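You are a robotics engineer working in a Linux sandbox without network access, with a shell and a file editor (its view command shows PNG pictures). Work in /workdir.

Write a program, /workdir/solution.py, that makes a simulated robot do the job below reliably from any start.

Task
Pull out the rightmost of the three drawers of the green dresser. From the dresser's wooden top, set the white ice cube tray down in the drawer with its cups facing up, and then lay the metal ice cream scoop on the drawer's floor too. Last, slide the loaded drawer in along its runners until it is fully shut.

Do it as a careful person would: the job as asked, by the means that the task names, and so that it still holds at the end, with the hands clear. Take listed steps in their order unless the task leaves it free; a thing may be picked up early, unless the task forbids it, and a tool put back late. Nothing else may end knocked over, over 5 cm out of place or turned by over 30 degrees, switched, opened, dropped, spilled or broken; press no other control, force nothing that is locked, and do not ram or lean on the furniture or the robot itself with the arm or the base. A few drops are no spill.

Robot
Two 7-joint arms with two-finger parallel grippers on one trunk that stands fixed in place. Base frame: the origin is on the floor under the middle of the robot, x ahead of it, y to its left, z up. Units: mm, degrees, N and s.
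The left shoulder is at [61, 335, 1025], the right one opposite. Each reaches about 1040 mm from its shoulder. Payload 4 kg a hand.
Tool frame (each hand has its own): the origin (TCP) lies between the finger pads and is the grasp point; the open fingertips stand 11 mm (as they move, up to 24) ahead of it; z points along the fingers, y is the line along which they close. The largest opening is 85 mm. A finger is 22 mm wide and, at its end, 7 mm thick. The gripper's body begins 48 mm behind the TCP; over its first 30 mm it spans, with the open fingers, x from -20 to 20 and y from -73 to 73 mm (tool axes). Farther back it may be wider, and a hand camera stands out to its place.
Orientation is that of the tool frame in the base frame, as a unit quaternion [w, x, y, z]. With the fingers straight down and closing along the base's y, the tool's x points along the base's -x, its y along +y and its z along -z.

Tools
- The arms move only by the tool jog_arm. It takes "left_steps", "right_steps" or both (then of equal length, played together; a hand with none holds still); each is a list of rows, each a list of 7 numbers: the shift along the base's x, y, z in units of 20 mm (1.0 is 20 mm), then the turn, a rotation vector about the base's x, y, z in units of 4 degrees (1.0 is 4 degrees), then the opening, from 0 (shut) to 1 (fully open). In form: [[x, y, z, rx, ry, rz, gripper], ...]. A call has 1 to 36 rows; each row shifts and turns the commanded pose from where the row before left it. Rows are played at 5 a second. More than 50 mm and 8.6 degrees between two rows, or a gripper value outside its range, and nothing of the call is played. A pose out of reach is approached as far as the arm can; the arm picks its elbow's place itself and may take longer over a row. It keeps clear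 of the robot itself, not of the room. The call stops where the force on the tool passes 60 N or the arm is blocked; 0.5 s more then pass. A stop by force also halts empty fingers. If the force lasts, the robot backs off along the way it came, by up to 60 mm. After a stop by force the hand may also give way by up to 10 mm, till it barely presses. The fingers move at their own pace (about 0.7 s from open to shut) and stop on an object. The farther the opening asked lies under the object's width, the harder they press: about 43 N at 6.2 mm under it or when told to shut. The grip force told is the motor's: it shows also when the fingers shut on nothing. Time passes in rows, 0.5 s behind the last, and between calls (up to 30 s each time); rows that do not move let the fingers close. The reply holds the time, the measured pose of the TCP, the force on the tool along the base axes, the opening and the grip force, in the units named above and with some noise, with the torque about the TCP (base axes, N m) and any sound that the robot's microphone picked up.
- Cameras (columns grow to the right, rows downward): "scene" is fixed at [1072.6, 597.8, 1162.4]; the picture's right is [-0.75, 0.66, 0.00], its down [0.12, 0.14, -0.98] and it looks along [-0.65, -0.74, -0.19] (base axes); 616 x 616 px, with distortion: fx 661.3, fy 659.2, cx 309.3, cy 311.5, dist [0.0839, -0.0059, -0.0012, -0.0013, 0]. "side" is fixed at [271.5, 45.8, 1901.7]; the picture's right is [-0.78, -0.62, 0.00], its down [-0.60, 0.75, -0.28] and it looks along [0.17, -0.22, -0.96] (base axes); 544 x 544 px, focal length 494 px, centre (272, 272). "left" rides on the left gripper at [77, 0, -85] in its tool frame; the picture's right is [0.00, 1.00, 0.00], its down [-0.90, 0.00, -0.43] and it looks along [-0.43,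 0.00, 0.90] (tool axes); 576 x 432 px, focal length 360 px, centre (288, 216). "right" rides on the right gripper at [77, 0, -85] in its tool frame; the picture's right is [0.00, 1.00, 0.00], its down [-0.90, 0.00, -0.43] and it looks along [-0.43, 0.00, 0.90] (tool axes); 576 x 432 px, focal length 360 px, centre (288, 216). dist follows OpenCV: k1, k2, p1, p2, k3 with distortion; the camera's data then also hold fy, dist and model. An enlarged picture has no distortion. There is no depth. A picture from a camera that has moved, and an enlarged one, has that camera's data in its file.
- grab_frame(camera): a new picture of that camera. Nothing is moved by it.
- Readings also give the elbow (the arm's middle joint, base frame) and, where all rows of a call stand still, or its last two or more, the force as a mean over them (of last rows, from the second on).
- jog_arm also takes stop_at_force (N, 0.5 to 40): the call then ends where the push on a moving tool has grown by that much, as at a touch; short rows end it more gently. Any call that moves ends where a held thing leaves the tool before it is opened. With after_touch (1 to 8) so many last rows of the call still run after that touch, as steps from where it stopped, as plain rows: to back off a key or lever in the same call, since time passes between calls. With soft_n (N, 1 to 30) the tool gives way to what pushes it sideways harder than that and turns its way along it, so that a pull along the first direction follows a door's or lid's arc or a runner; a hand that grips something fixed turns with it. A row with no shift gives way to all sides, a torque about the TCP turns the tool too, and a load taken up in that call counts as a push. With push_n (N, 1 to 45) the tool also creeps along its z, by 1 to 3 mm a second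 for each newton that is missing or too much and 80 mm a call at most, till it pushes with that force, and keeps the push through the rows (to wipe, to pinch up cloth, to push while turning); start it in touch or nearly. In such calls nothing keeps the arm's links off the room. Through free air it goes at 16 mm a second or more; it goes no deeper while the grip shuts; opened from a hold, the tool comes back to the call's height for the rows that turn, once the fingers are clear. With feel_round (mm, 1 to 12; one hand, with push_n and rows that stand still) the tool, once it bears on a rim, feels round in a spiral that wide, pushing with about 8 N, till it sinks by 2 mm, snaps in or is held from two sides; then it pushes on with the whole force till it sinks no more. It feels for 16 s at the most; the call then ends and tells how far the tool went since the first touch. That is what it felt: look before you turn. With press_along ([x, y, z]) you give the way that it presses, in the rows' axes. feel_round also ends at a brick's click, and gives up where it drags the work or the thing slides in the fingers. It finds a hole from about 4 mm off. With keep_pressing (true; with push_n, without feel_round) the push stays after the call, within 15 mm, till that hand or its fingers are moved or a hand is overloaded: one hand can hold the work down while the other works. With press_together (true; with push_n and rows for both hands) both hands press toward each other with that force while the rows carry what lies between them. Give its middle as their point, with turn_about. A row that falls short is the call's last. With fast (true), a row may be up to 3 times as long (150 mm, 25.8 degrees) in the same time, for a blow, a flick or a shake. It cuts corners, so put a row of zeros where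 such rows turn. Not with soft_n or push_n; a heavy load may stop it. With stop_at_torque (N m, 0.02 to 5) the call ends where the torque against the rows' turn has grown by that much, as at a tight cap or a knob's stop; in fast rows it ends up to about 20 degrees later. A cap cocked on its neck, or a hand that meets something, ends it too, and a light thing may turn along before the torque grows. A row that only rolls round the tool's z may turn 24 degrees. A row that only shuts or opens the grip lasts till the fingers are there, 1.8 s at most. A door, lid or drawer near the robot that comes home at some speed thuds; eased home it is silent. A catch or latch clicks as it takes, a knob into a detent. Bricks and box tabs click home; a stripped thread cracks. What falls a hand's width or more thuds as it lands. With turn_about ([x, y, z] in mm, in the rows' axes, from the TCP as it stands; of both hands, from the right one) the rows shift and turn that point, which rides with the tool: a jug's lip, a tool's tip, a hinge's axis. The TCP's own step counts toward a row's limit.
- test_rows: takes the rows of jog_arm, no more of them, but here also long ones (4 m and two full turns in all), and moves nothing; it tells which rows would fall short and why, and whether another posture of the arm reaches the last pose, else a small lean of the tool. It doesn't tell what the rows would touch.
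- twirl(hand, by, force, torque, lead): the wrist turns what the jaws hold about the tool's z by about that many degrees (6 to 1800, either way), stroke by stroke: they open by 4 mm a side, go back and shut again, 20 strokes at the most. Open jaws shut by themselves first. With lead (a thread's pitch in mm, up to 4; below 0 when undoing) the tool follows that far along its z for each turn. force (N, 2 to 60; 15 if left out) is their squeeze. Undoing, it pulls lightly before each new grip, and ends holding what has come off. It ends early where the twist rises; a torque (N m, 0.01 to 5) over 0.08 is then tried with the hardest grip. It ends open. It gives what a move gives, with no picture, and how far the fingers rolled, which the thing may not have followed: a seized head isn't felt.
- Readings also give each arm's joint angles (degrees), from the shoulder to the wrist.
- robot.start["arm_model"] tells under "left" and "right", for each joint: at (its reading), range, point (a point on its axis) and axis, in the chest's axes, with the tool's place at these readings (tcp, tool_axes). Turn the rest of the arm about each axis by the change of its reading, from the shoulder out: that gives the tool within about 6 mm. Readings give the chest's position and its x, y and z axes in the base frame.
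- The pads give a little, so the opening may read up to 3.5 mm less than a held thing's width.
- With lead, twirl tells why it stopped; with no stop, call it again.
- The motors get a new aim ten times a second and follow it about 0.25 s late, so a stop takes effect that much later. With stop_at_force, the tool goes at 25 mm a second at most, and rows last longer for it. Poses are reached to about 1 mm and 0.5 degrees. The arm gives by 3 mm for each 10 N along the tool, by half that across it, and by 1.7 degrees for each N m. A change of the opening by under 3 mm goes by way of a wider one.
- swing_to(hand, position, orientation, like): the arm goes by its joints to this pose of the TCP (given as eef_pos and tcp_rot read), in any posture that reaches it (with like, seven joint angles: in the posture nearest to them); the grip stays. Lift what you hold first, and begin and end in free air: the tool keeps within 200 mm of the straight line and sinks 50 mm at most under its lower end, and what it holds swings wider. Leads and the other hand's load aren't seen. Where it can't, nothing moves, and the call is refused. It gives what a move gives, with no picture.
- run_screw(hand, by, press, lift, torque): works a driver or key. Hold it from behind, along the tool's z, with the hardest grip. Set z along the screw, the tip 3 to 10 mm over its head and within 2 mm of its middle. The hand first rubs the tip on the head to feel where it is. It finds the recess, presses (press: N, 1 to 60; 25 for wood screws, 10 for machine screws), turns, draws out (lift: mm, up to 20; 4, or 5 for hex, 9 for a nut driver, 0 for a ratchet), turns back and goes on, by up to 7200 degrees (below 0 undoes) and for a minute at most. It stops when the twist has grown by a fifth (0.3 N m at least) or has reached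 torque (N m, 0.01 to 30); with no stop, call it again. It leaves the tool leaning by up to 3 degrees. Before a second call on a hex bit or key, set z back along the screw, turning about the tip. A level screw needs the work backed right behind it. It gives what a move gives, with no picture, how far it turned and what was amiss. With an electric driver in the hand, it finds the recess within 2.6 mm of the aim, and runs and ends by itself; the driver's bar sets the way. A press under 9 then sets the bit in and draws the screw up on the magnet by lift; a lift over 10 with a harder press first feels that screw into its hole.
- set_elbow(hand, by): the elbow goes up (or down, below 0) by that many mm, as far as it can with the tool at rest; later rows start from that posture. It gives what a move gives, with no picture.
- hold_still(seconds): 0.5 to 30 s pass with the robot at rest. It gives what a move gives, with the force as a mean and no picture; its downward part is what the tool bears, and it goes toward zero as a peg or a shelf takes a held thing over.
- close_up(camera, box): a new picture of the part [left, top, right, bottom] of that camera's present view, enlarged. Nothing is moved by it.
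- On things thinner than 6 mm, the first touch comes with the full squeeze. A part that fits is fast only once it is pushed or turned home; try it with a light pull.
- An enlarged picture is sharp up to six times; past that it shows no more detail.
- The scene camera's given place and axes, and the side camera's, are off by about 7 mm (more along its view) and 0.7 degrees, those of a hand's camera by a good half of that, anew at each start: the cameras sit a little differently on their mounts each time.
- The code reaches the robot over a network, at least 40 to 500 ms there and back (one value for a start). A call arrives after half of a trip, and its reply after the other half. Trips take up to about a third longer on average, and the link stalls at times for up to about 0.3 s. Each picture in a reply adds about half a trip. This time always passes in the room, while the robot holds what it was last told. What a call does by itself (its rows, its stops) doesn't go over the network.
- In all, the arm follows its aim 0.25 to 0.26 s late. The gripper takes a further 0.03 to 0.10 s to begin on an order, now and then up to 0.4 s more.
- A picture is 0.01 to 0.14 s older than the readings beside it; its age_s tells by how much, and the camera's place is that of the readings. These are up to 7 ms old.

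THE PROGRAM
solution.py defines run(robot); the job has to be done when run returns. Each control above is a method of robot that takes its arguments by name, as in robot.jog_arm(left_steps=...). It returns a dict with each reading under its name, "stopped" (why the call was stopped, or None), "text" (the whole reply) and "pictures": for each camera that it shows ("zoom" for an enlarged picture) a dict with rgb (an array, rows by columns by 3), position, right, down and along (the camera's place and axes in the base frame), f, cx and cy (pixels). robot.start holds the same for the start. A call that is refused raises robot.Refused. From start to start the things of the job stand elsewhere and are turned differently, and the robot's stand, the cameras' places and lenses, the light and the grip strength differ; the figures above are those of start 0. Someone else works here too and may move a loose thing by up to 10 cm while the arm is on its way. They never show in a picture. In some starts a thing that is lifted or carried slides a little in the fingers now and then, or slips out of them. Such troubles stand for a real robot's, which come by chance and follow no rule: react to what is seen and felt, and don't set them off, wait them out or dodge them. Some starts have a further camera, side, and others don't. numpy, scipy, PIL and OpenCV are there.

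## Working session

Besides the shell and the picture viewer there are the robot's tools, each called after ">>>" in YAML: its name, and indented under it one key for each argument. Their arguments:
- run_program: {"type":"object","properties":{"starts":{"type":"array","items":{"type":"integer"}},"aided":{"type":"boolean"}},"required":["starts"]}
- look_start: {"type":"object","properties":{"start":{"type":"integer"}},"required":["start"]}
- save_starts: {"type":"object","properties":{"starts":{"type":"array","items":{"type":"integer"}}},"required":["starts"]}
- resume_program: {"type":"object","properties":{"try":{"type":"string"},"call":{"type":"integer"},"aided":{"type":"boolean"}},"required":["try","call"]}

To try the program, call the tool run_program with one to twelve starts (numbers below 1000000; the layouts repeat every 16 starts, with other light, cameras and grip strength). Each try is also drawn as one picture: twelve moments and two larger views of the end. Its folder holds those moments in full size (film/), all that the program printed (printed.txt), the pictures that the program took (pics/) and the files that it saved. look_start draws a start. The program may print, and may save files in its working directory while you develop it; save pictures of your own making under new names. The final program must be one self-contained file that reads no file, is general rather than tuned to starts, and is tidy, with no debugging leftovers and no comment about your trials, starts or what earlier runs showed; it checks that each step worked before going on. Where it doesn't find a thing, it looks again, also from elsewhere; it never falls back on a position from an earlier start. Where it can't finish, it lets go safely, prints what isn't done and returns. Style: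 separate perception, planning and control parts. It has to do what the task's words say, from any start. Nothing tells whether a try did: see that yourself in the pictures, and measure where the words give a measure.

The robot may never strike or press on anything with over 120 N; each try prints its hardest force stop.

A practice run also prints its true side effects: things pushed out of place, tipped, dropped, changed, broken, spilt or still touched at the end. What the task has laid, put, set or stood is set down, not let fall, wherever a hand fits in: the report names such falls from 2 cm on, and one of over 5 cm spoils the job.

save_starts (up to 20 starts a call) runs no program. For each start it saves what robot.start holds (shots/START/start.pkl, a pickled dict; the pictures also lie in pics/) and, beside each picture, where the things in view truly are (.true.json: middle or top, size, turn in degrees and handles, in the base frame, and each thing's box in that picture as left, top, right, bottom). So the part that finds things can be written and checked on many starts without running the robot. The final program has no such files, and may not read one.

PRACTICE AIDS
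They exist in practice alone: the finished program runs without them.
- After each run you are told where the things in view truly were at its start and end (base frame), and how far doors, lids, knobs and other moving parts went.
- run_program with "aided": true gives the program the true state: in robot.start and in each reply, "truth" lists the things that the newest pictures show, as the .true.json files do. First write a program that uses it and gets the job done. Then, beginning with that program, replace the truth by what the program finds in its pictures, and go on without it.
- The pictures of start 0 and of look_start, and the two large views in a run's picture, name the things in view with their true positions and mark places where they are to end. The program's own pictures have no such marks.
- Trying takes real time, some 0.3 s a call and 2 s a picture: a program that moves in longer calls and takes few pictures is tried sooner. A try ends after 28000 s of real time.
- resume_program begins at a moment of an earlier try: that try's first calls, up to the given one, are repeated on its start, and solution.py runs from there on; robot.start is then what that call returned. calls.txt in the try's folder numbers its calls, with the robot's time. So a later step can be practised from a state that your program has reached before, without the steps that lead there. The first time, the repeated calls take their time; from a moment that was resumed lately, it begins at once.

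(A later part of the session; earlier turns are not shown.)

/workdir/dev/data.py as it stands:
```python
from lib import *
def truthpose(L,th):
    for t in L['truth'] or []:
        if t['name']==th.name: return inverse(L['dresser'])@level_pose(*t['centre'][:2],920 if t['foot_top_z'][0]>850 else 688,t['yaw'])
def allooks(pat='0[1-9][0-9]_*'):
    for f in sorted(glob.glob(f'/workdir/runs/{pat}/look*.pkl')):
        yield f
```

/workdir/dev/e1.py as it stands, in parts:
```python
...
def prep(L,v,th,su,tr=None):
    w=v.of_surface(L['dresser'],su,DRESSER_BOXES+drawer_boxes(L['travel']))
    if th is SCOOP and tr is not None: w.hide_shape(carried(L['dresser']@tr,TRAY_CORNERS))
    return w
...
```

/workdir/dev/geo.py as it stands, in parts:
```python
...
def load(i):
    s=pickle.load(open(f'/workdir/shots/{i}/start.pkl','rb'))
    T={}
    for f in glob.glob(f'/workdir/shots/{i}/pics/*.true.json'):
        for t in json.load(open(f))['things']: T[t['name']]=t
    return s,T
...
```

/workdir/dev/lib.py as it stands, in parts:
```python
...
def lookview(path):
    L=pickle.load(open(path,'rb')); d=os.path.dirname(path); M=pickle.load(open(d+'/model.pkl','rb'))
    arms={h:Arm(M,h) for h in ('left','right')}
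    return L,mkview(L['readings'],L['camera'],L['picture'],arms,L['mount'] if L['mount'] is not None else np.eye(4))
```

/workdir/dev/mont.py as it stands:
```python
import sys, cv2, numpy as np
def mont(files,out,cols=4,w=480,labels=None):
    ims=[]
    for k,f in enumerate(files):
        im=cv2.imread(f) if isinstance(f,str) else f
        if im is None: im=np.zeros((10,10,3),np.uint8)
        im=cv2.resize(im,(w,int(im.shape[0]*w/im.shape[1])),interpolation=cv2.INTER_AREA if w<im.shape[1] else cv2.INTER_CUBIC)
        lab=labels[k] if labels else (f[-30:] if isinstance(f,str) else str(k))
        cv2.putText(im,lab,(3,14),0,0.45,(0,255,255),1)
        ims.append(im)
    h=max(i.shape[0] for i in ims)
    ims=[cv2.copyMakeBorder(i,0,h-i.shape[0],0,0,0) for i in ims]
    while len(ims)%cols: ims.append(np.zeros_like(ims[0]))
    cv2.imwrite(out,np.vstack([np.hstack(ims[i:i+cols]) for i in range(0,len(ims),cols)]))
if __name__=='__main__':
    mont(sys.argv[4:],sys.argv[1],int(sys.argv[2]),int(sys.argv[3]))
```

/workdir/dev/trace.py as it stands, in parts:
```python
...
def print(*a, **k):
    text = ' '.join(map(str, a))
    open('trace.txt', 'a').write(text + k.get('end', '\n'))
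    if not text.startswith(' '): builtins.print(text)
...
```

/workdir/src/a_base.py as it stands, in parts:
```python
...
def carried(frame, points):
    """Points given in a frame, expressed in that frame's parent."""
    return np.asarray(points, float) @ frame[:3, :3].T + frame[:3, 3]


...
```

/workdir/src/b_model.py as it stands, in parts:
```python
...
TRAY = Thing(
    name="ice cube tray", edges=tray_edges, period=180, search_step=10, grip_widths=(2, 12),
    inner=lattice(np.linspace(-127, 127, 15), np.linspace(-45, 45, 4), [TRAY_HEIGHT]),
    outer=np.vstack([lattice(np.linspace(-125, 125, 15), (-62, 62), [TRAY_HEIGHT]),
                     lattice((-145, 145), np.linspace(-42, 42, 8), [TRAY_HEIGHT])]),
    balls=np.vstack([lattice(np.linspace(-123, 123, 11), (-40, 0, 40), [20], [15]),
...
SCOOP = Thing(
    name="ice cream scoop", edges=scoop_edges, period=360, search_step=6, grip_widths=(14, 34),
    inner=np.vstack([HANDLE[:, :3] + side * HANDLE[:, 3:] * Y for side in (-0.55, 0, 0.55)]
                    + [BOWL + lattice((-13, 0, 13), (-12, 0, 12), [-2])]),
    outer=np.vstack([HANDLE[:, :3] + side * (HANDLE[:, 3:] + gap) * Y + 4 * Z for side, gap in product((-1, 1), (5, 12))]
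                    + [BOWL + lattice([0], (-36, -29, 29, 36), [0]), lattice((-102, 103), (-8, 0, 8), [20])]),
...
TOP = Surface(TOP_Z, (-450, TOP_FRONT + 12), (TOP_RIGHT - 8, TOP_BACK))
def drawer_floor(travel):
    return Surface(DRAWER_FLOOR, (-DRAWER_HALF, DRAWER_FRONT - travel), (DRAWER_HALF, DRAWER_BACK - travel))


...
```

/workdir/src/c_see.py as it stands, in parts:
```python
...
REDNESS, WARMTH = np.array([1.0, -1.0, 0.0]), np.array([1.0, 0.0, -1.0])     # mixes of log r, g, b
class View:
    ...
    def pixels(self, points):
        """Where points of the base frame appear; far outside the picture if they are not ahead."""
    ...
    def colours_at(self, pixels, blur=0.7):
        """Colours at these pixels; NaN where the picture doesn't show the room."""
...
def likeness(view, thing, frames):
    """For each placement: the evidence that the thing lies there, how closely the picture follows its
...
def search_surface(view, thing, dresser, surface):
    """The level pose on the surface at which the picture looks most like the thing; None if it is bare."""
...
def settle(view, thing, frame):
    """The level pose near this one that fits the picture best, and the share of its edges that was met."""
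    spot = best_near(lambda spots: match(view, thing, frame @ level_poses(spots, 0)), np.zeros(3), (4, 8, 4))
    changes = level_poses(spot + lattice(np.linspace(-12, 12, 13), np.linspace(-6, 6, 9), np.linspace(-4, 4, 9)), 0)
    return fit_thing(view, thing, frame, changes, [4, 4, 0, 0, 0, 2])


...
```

View /tmp/k.png

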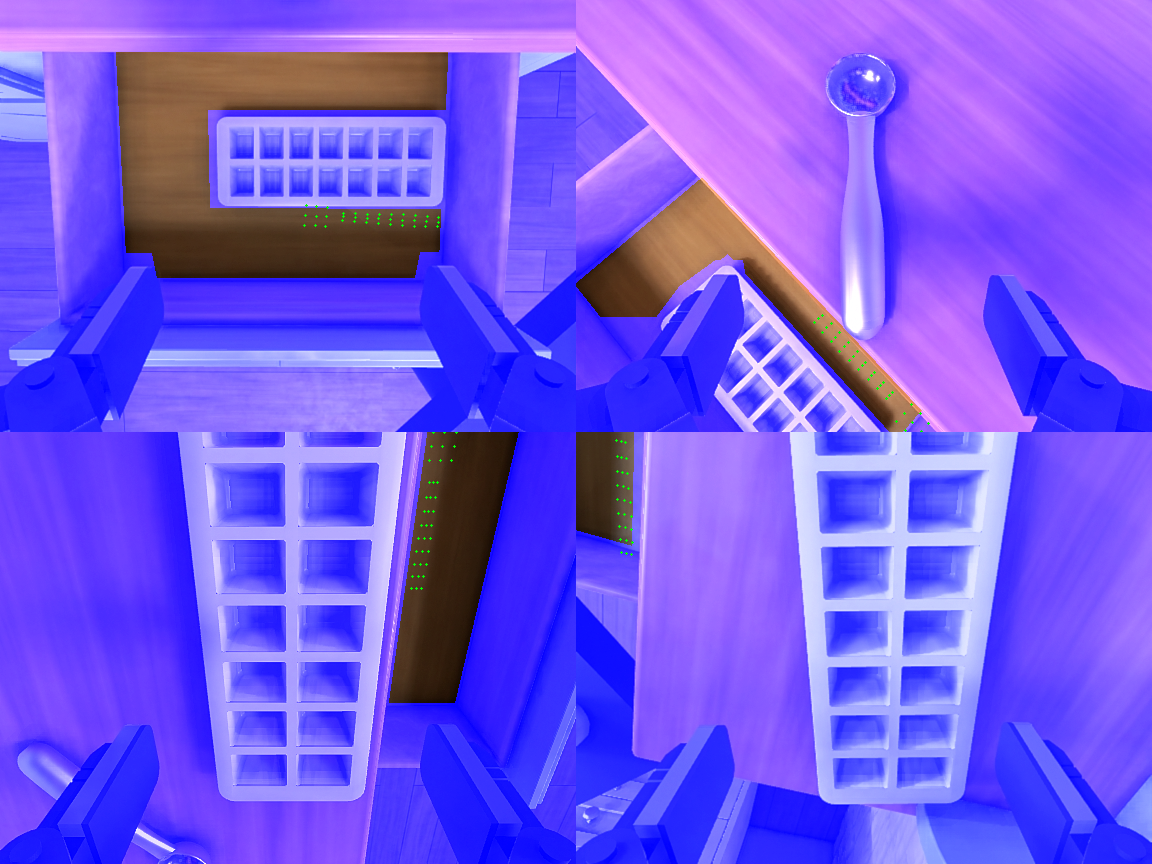

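```bash
cd /workdir/dev; cat > e5.py <<'E'
import data; from data import *
import lib
from e1 import prep
R=pickle.load(open('/tmp/e1.pkl','rb'))
sets={'true drawer':[r['f'] for r in R if r['th']=='scoop' and r['z']==688 and r['kind']=='exp'],
      'true top':[r['f'] for r in R if r['th']=='scoop' and r['z']==920 and r['kind']=='exp' and r['tsh']>.8][::5],
      'tray drawer':[r['f'] for r in R if r['th']==' tray' and r['z']==688 and r['kind']=='exp' and r['tsh']>.8][::6],
      'tray top':[r['f'] for r in R if r['th']==' tray' and r['z']==920 and r['kind']=='exp' and r['tsh']>.8][::6],
      'false drawer':['013_start15/look045','013_start11/look088','013_start4/look047','013_start7/look025','012_start4/look082','013_start15/look051','012_start4/look078'],
      'false top':['013_start12/look056','013_start12/look091','013_start14/look039']}
for nm,fs in sets.items():
    res={k:[] for k in (1,.8,.6,.4)}
    for f in fs:
        L,v=lookview('/workdir/runs/%s.pkl'%f); D=L['dresser']; su=drawer_floor(L['travel']) if 'drawer' in nm else TOP
        th=TRAY if 'tray' in nm else SCOOP
        w=prep(L,v,th,su,truthpose(L,TRAY)); lib.WARMTH[0]=1
        if 'false' not in nm: g,met=settle(w,th,D@truthpose(L,th))
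        for k in res:
            lib.WARMTH[0]=k
            if 'false' in nm:
                g=search_surface(w,th,D,su)
                if g is None: res[k].append(0); continue
                g,met=settle(w,th,g)
            res[k].append(likeness(w,th,g[None])[1][0])
    np.set_printoptions(precision=2); print(nm,len(fs),*['| %s %s'%(k,np.percentile(v,[0,50,100])) for k,v in res.items()],flush=True)
E
OMP_NUM_THREADS=1 python3 e5.py
```

```text
true drawer 15 | 1 [0.5  0.65 0.75] | 0.8 [0.58 0.66 0.79] | 0.6 [0.53 0.65 0.79] | 0.4 [0.5  0.63 0.79]
true top 27 | 1 [0.85 0.91 0.94] | 0.8 [0.81 0.88 0.92] | 0.6 [0.74 0.83 0.9 ] | 0.4 [0.68 0.76 0.87]
tray drawer 12 | 1 [0.89 0.95 0.96] | 0.8 [0.9  0.94 0.97] | 0.6 [0.88 0.93 0.96] | 0.4 [0.86 0.91 0.94]
tray top 12 | 1 [0.94 0.96 0.97] | 0.8 [0.9  0.96 0.97] | 0.6 [0.85 0.95 0.97] | 0.4 [0.81 0.92 0.96]
false drawer 7 | 1 [0.7  0.72 0.91] | 0.8 [0.49 0.76 0.94] | 0.6 [0.5  0.79 0.94] | 0.4 [0.5  0.8  0.94]
false top 3 | 1 [0.42 0.46 0.65] | 0.8 [0.   0.   0.44] | 0.6 [0.   0.23 0.46] | 0.4 [0.   0.22 0.47]
```

```bash
cd /workdir/dev; cat > e6.py <<'E'
exec(open('e5.py').read().split('for nm,fs')[0])
np.set_printoptions(precision=2)
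for nm,fs in sets.items():
    res=[]
    for f in fs:
        L,v=lookview('/workdir/runs/%s.pkl'%f); D=L['dresser']; su=drawer_floor(L['travel']) if 'drawer' in nm else TOP
        th=TRAY if 'tray' in nm else SCOOP
        w=prep(L,v,th,su,truthpose(L,TRAY))
        g=D@truthpose(L,th) if 'false' not in nm else search_surface(w,th,D,su)
        g,met=settle(w,th,g)
        a=w.colours_at(w.pixels(carried(g,th.inner))); b=w.colours_at(w.pixels(carried(g,th.outer)))
        d=np.nanmedian(a,0)-np.nanmedian(b,0); res.append([*d,d[2]-d[0]])
    print(nm,len(fs),'\n',np.percentile(res,[0,50,100],axis=0).T,flush=True)
E
OMP_NUM_THREADS=1 python3 e6.py
```

```text
true drawer 15 
 [[0.06 0.23 0.45]
 [0.07 0.27 0.51]
 [0.09 0.36 0.62]
 [0.03 0.13 0.25]]
true top 27 
 [[-0.07  0.09  0.36]
 [ 0.24  0.4   0.69]
 [ 0.41  0.58  0.86]
 [ 0.4   0.49  0.59]]
tray drawer 12 
 [[0.46 0.71 0.84]
 [0.69 1.02 1.11]
 [0.92 1.34 1.42]
 [0.42 0.59 0.68]]
tray top 12 
 [[0.23 0.41 0.87]
 [0.63 0.79 1.31]
 [0.92 1.05 1.6 ]
 [0.58 0.64 0.73]]
false drawer 7 
 [[0.24 0.34 0.79]
 [0.33 0.43 0.94]
 [0.43 0.59 1.04]
 [0.19 0.24 0.41]]
false top 3 
 [[-0.13 -0.09  0.05]
 [-0.11 -0.05  0.08]
 [-0.05 -0.03  0.11]
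 [ 0.06  0.06  0.08]]
```

```bash
cd /workdir/runs; python3 - <<'E'
import glob,re,collections
S=collections.defaultdict(list)
for f in glob.glob('01[123]_*/trace.txt'):
    L=open(f).read().split('\n')
    for i,l in enumerate(L):
        if 'spot' in l and ' exp ' in l and 'None' not in l:
            m=[x for x in L[max(0,i-3):i] if 'settle' in x]
            S[l.split()[1],l.split()[2]].append(float(m[-1].split()[-1]))
for k,v in S.items(): print(k,len(v),sorted(v)[:14])
E
sed -n 1,200p 013_start9/trace.txt | cut -c1-170 | sed -n 14,75p
```

```text
('tray', 'z920') 43 [0.43, 0.43, 0.43, 0.43, 0.48, 0.52, 0.52, 0.53, 0.55, 0.58, 0.58, 0.6, 0.62, 0.65]
('tray', 'z688') 9 [0.8, 0.87, 0.93, 1.0, 1.0, 1.0, 1.0, 1.0, 1.0]
('scoop', 'z920') 69 [0.72, 0.72, 0.75, 0.75, 0.75, 0.75, 0.75, 0.75, 0.75, 0.75, 0.75, 0.75, 0.75, 0.75]
('scoop', 'z688') 6 [0.83, 0.97, 1.0, 1.0, 1.0, 1.0]
  [12] t41 l [  -4.  -272.5  760.5] F[0.2 0.4 0.3] w85.5  grip 85
  [13] t44 l [ -56.6 -324.9  767.1] F[0.7 0.5 0.8] w85.5  move ok off[2.2 0.2]
  [14] picture left [ 76.7  -1.5 -82.2]
         truth  tray [ 54.  279.9 920.   18.7] tilt 0
         truth scoop [-306.7  109.7  920.   -26.3] tilt 0
      knob [  -4.  -268.5  760.2]
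  [17] t54 l [ -70.1  -50.5 1288.6] F[ 0.1  0.2 -1. ] w85.5  swing x2 dq 1.1
  [18] picture left [ 76.   -0.1 -82.1]
         truth  tray [ 54.  279.9 920.   18.7] tilt 0
         truth scoop [-306.7  109.7  920.   -26.3] tilt 0
         settle  tray [ 55.5 281.2 920.   18.7] close 0.97 share 1.00
      spot  tray z920 -> [ 55.5 281.2 920.   18.7]
         settle scoop [-302.7  111.   920.   -28. ] close 0.93 share 1.00
      spot scoop z920 -> [-302.7  111.   920.   -28. ]
      PLAN right cost 74 stage g23 tcp[-18. -26.] lean[ 0. 20.] closing x entry[ 20.  80. 962.   0.] goal[ 20.  80. 920.   0.] (cpu 4)
  [19] t64 l [-266.3 -682.8 1199.7] F[-0.4 -0.3 -0.5] w85.5  swing x1 dq 0.8
  [20] t67 r [  58.6  175.  1060. ] F[-0.2  0.6 -0.4] w85.2  swing x1 dq 0.5
  [21] t68 r [  59.4  174.9 1060.5] F[ 0.  -0.2  0.6] w85.2  move ok off[0.5 0.3]
  [22] picture right [ 76.6   1.7 -83.3]
         truth  tray [ 54.  279.9 920.   18.7] tilt 0
         truth scoop [-306.7  109.7  920.   -26.3] tilt 0
         settle  tray [ 53.8 279.6 920.   18.7] close 0.97 share 0.93
         settle  tray [ 53.9 279.6 920.   18.7] close 0.97 share 0.93
      spot  tray z920 -> [ 53.9 279.6 920.   18.7] exp [ 55.5 281.2 920.   18.7]
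  [23] t74 r [ 47.5 241.5 989.6] F[0.5 0.6 0.3] w19.9  move ok off[0.8 0.3]
  [24] picture right [ 76.8   1.3 -83. ]
         truth  tray [ 54.  279.9 920.   18.7] tilt 0
         truth scoop [-306.7  109.7  920.   -26.3] tilt 0
         settle  tray [ 54.9 278.7 920.   18.8] close 0.97 share 0.58
         settle  tray [ 54.6 278.6 920.   18.8] close 0.97 share 0.58
      spot  tray z920 -> [ 54.6 278.6 920.   18.8] exp [ 53.9 279.6 920.   18.7] (cpu 2)
  [25] t77 r [ 48.5 241.1 990.4] F[ 0.4 -0.1  0.7] w19.9  move ok off[0.7 0.3]
  [26] t80 r [ 48.8 247.3 957.1] F[-0.3 -0.7 -1.1] w19.9  move ok off[2.5 0.3]
  [27] t81 r [ 47.9 248.2 957.7] F[ 1.  -1.   1.9] w4.6  grip 0
  [28] t84 r [ 46.9 247.6 998.1] F[-0.1  0.1 -1.2] w4.6  move ok off[0.8 0.4]
  [29] t89 r [ 38.1 130.  999.2] F[ 0.1  0.  -1. ] w4.6  move ok off[1.5 0.3]
  [30] t93 r [  3.2  53.4 999.4] F[-0.4  0.  -0.6] w4.6  move ok off[1.1 0.1]
  [31] t94 r [  3.4  53.5 999.6] F[-0.1 -0.8 -0.3] w4.6  move ok off[1.4 0.1]
  [32] t94 r [  3.4  53.5 999.6] F[-0.1  0.6 -1.1] w4.6  move ok off[1.4 0.1]
  [33] t98 r [  3.9  54.  957.8] F[ 1.3  0.5 -0.6] w4.6 stopped in row 13 (right hand): the force on the tool changed by as much as was asked; the commanded pose now lies
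  [34] t99 r [  3.3  55.1 957.6] F[ 0.  -0.2 -0.4] w20.1  grip 20
  [35] t101 r [  4.1  54.7 993.6] F[-0.3 -0.6 -0.6] w20.1  move ok off[0.7 0.2]
  [36] t104 r [   4.1   34.1 1046.4] F[-0.6  0.1 -0.3] w20.1  move ok off[0.7 0.2]
  [37] t105 r [   4.1   34.2 1046.4] F[0.7 0.5 0.5] w85.3  grip 85
  [38] picture right [ 77.5   1.  -83.3]
         truth  tray [ 20.6  82.1 920.   -0.3] tilt 0
         truth scoop [-306.7  109.7  920.   -26.3] tilt 0
         settle  tray [ 21.1  80.7 920.    0.1] close 0.96 share 1.00
      spot  tray z920 -> [ 21.1  80.7 920.    0.1]
         settle scoop [-21.8 372.5 920.  -11.5] close 0.41 share 0.50
      spot scoop z920 -> None
      PLAN right cost 11 DRAWER g0 tcp[0. 0.] lean[-0.  0.] closing y entry[  25.  -102.5  730.     0. ] goal[  55.  -102.5  688.     0. ] (cpu 3)
  [40] t117 r [  21.2   80.4 1063.3] F[-1.1 -0.5 -0.2] w85.3  swing x1 dq 0.5
  [41] t118 r [  21.3   80.4 1063.2] F[-0.3  0.5  0.6] w85.3  move ok off[0.4 0.1]
  [42] picture right [ 78.1  -0.3 -83.7]
         truth  tray [ 20.6  82.1 920.   -0.3] tilt 0
         truth scoop [-306.7  109.7  920.   -26.3] tilt 0
         settle  tray [ 19.5  81.1 920.    0.2] close 0.96 share 0.87
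         settle  tray [ 19.5  81.1 920.    0.2] close 0.96 share 0.87
      spot  tray z920 -> [ 19.5  81.1 920.    0.2] exp [ 21.1  80.7 920.    0.1]
  [43] t123 r [ 19.8  81.8 986.4] F[ 0.9  0.7 -0.4] w29.6  move ok off[1.  0.1]
  [44] picture right [ 78.1  -0.2 -83.4]
```

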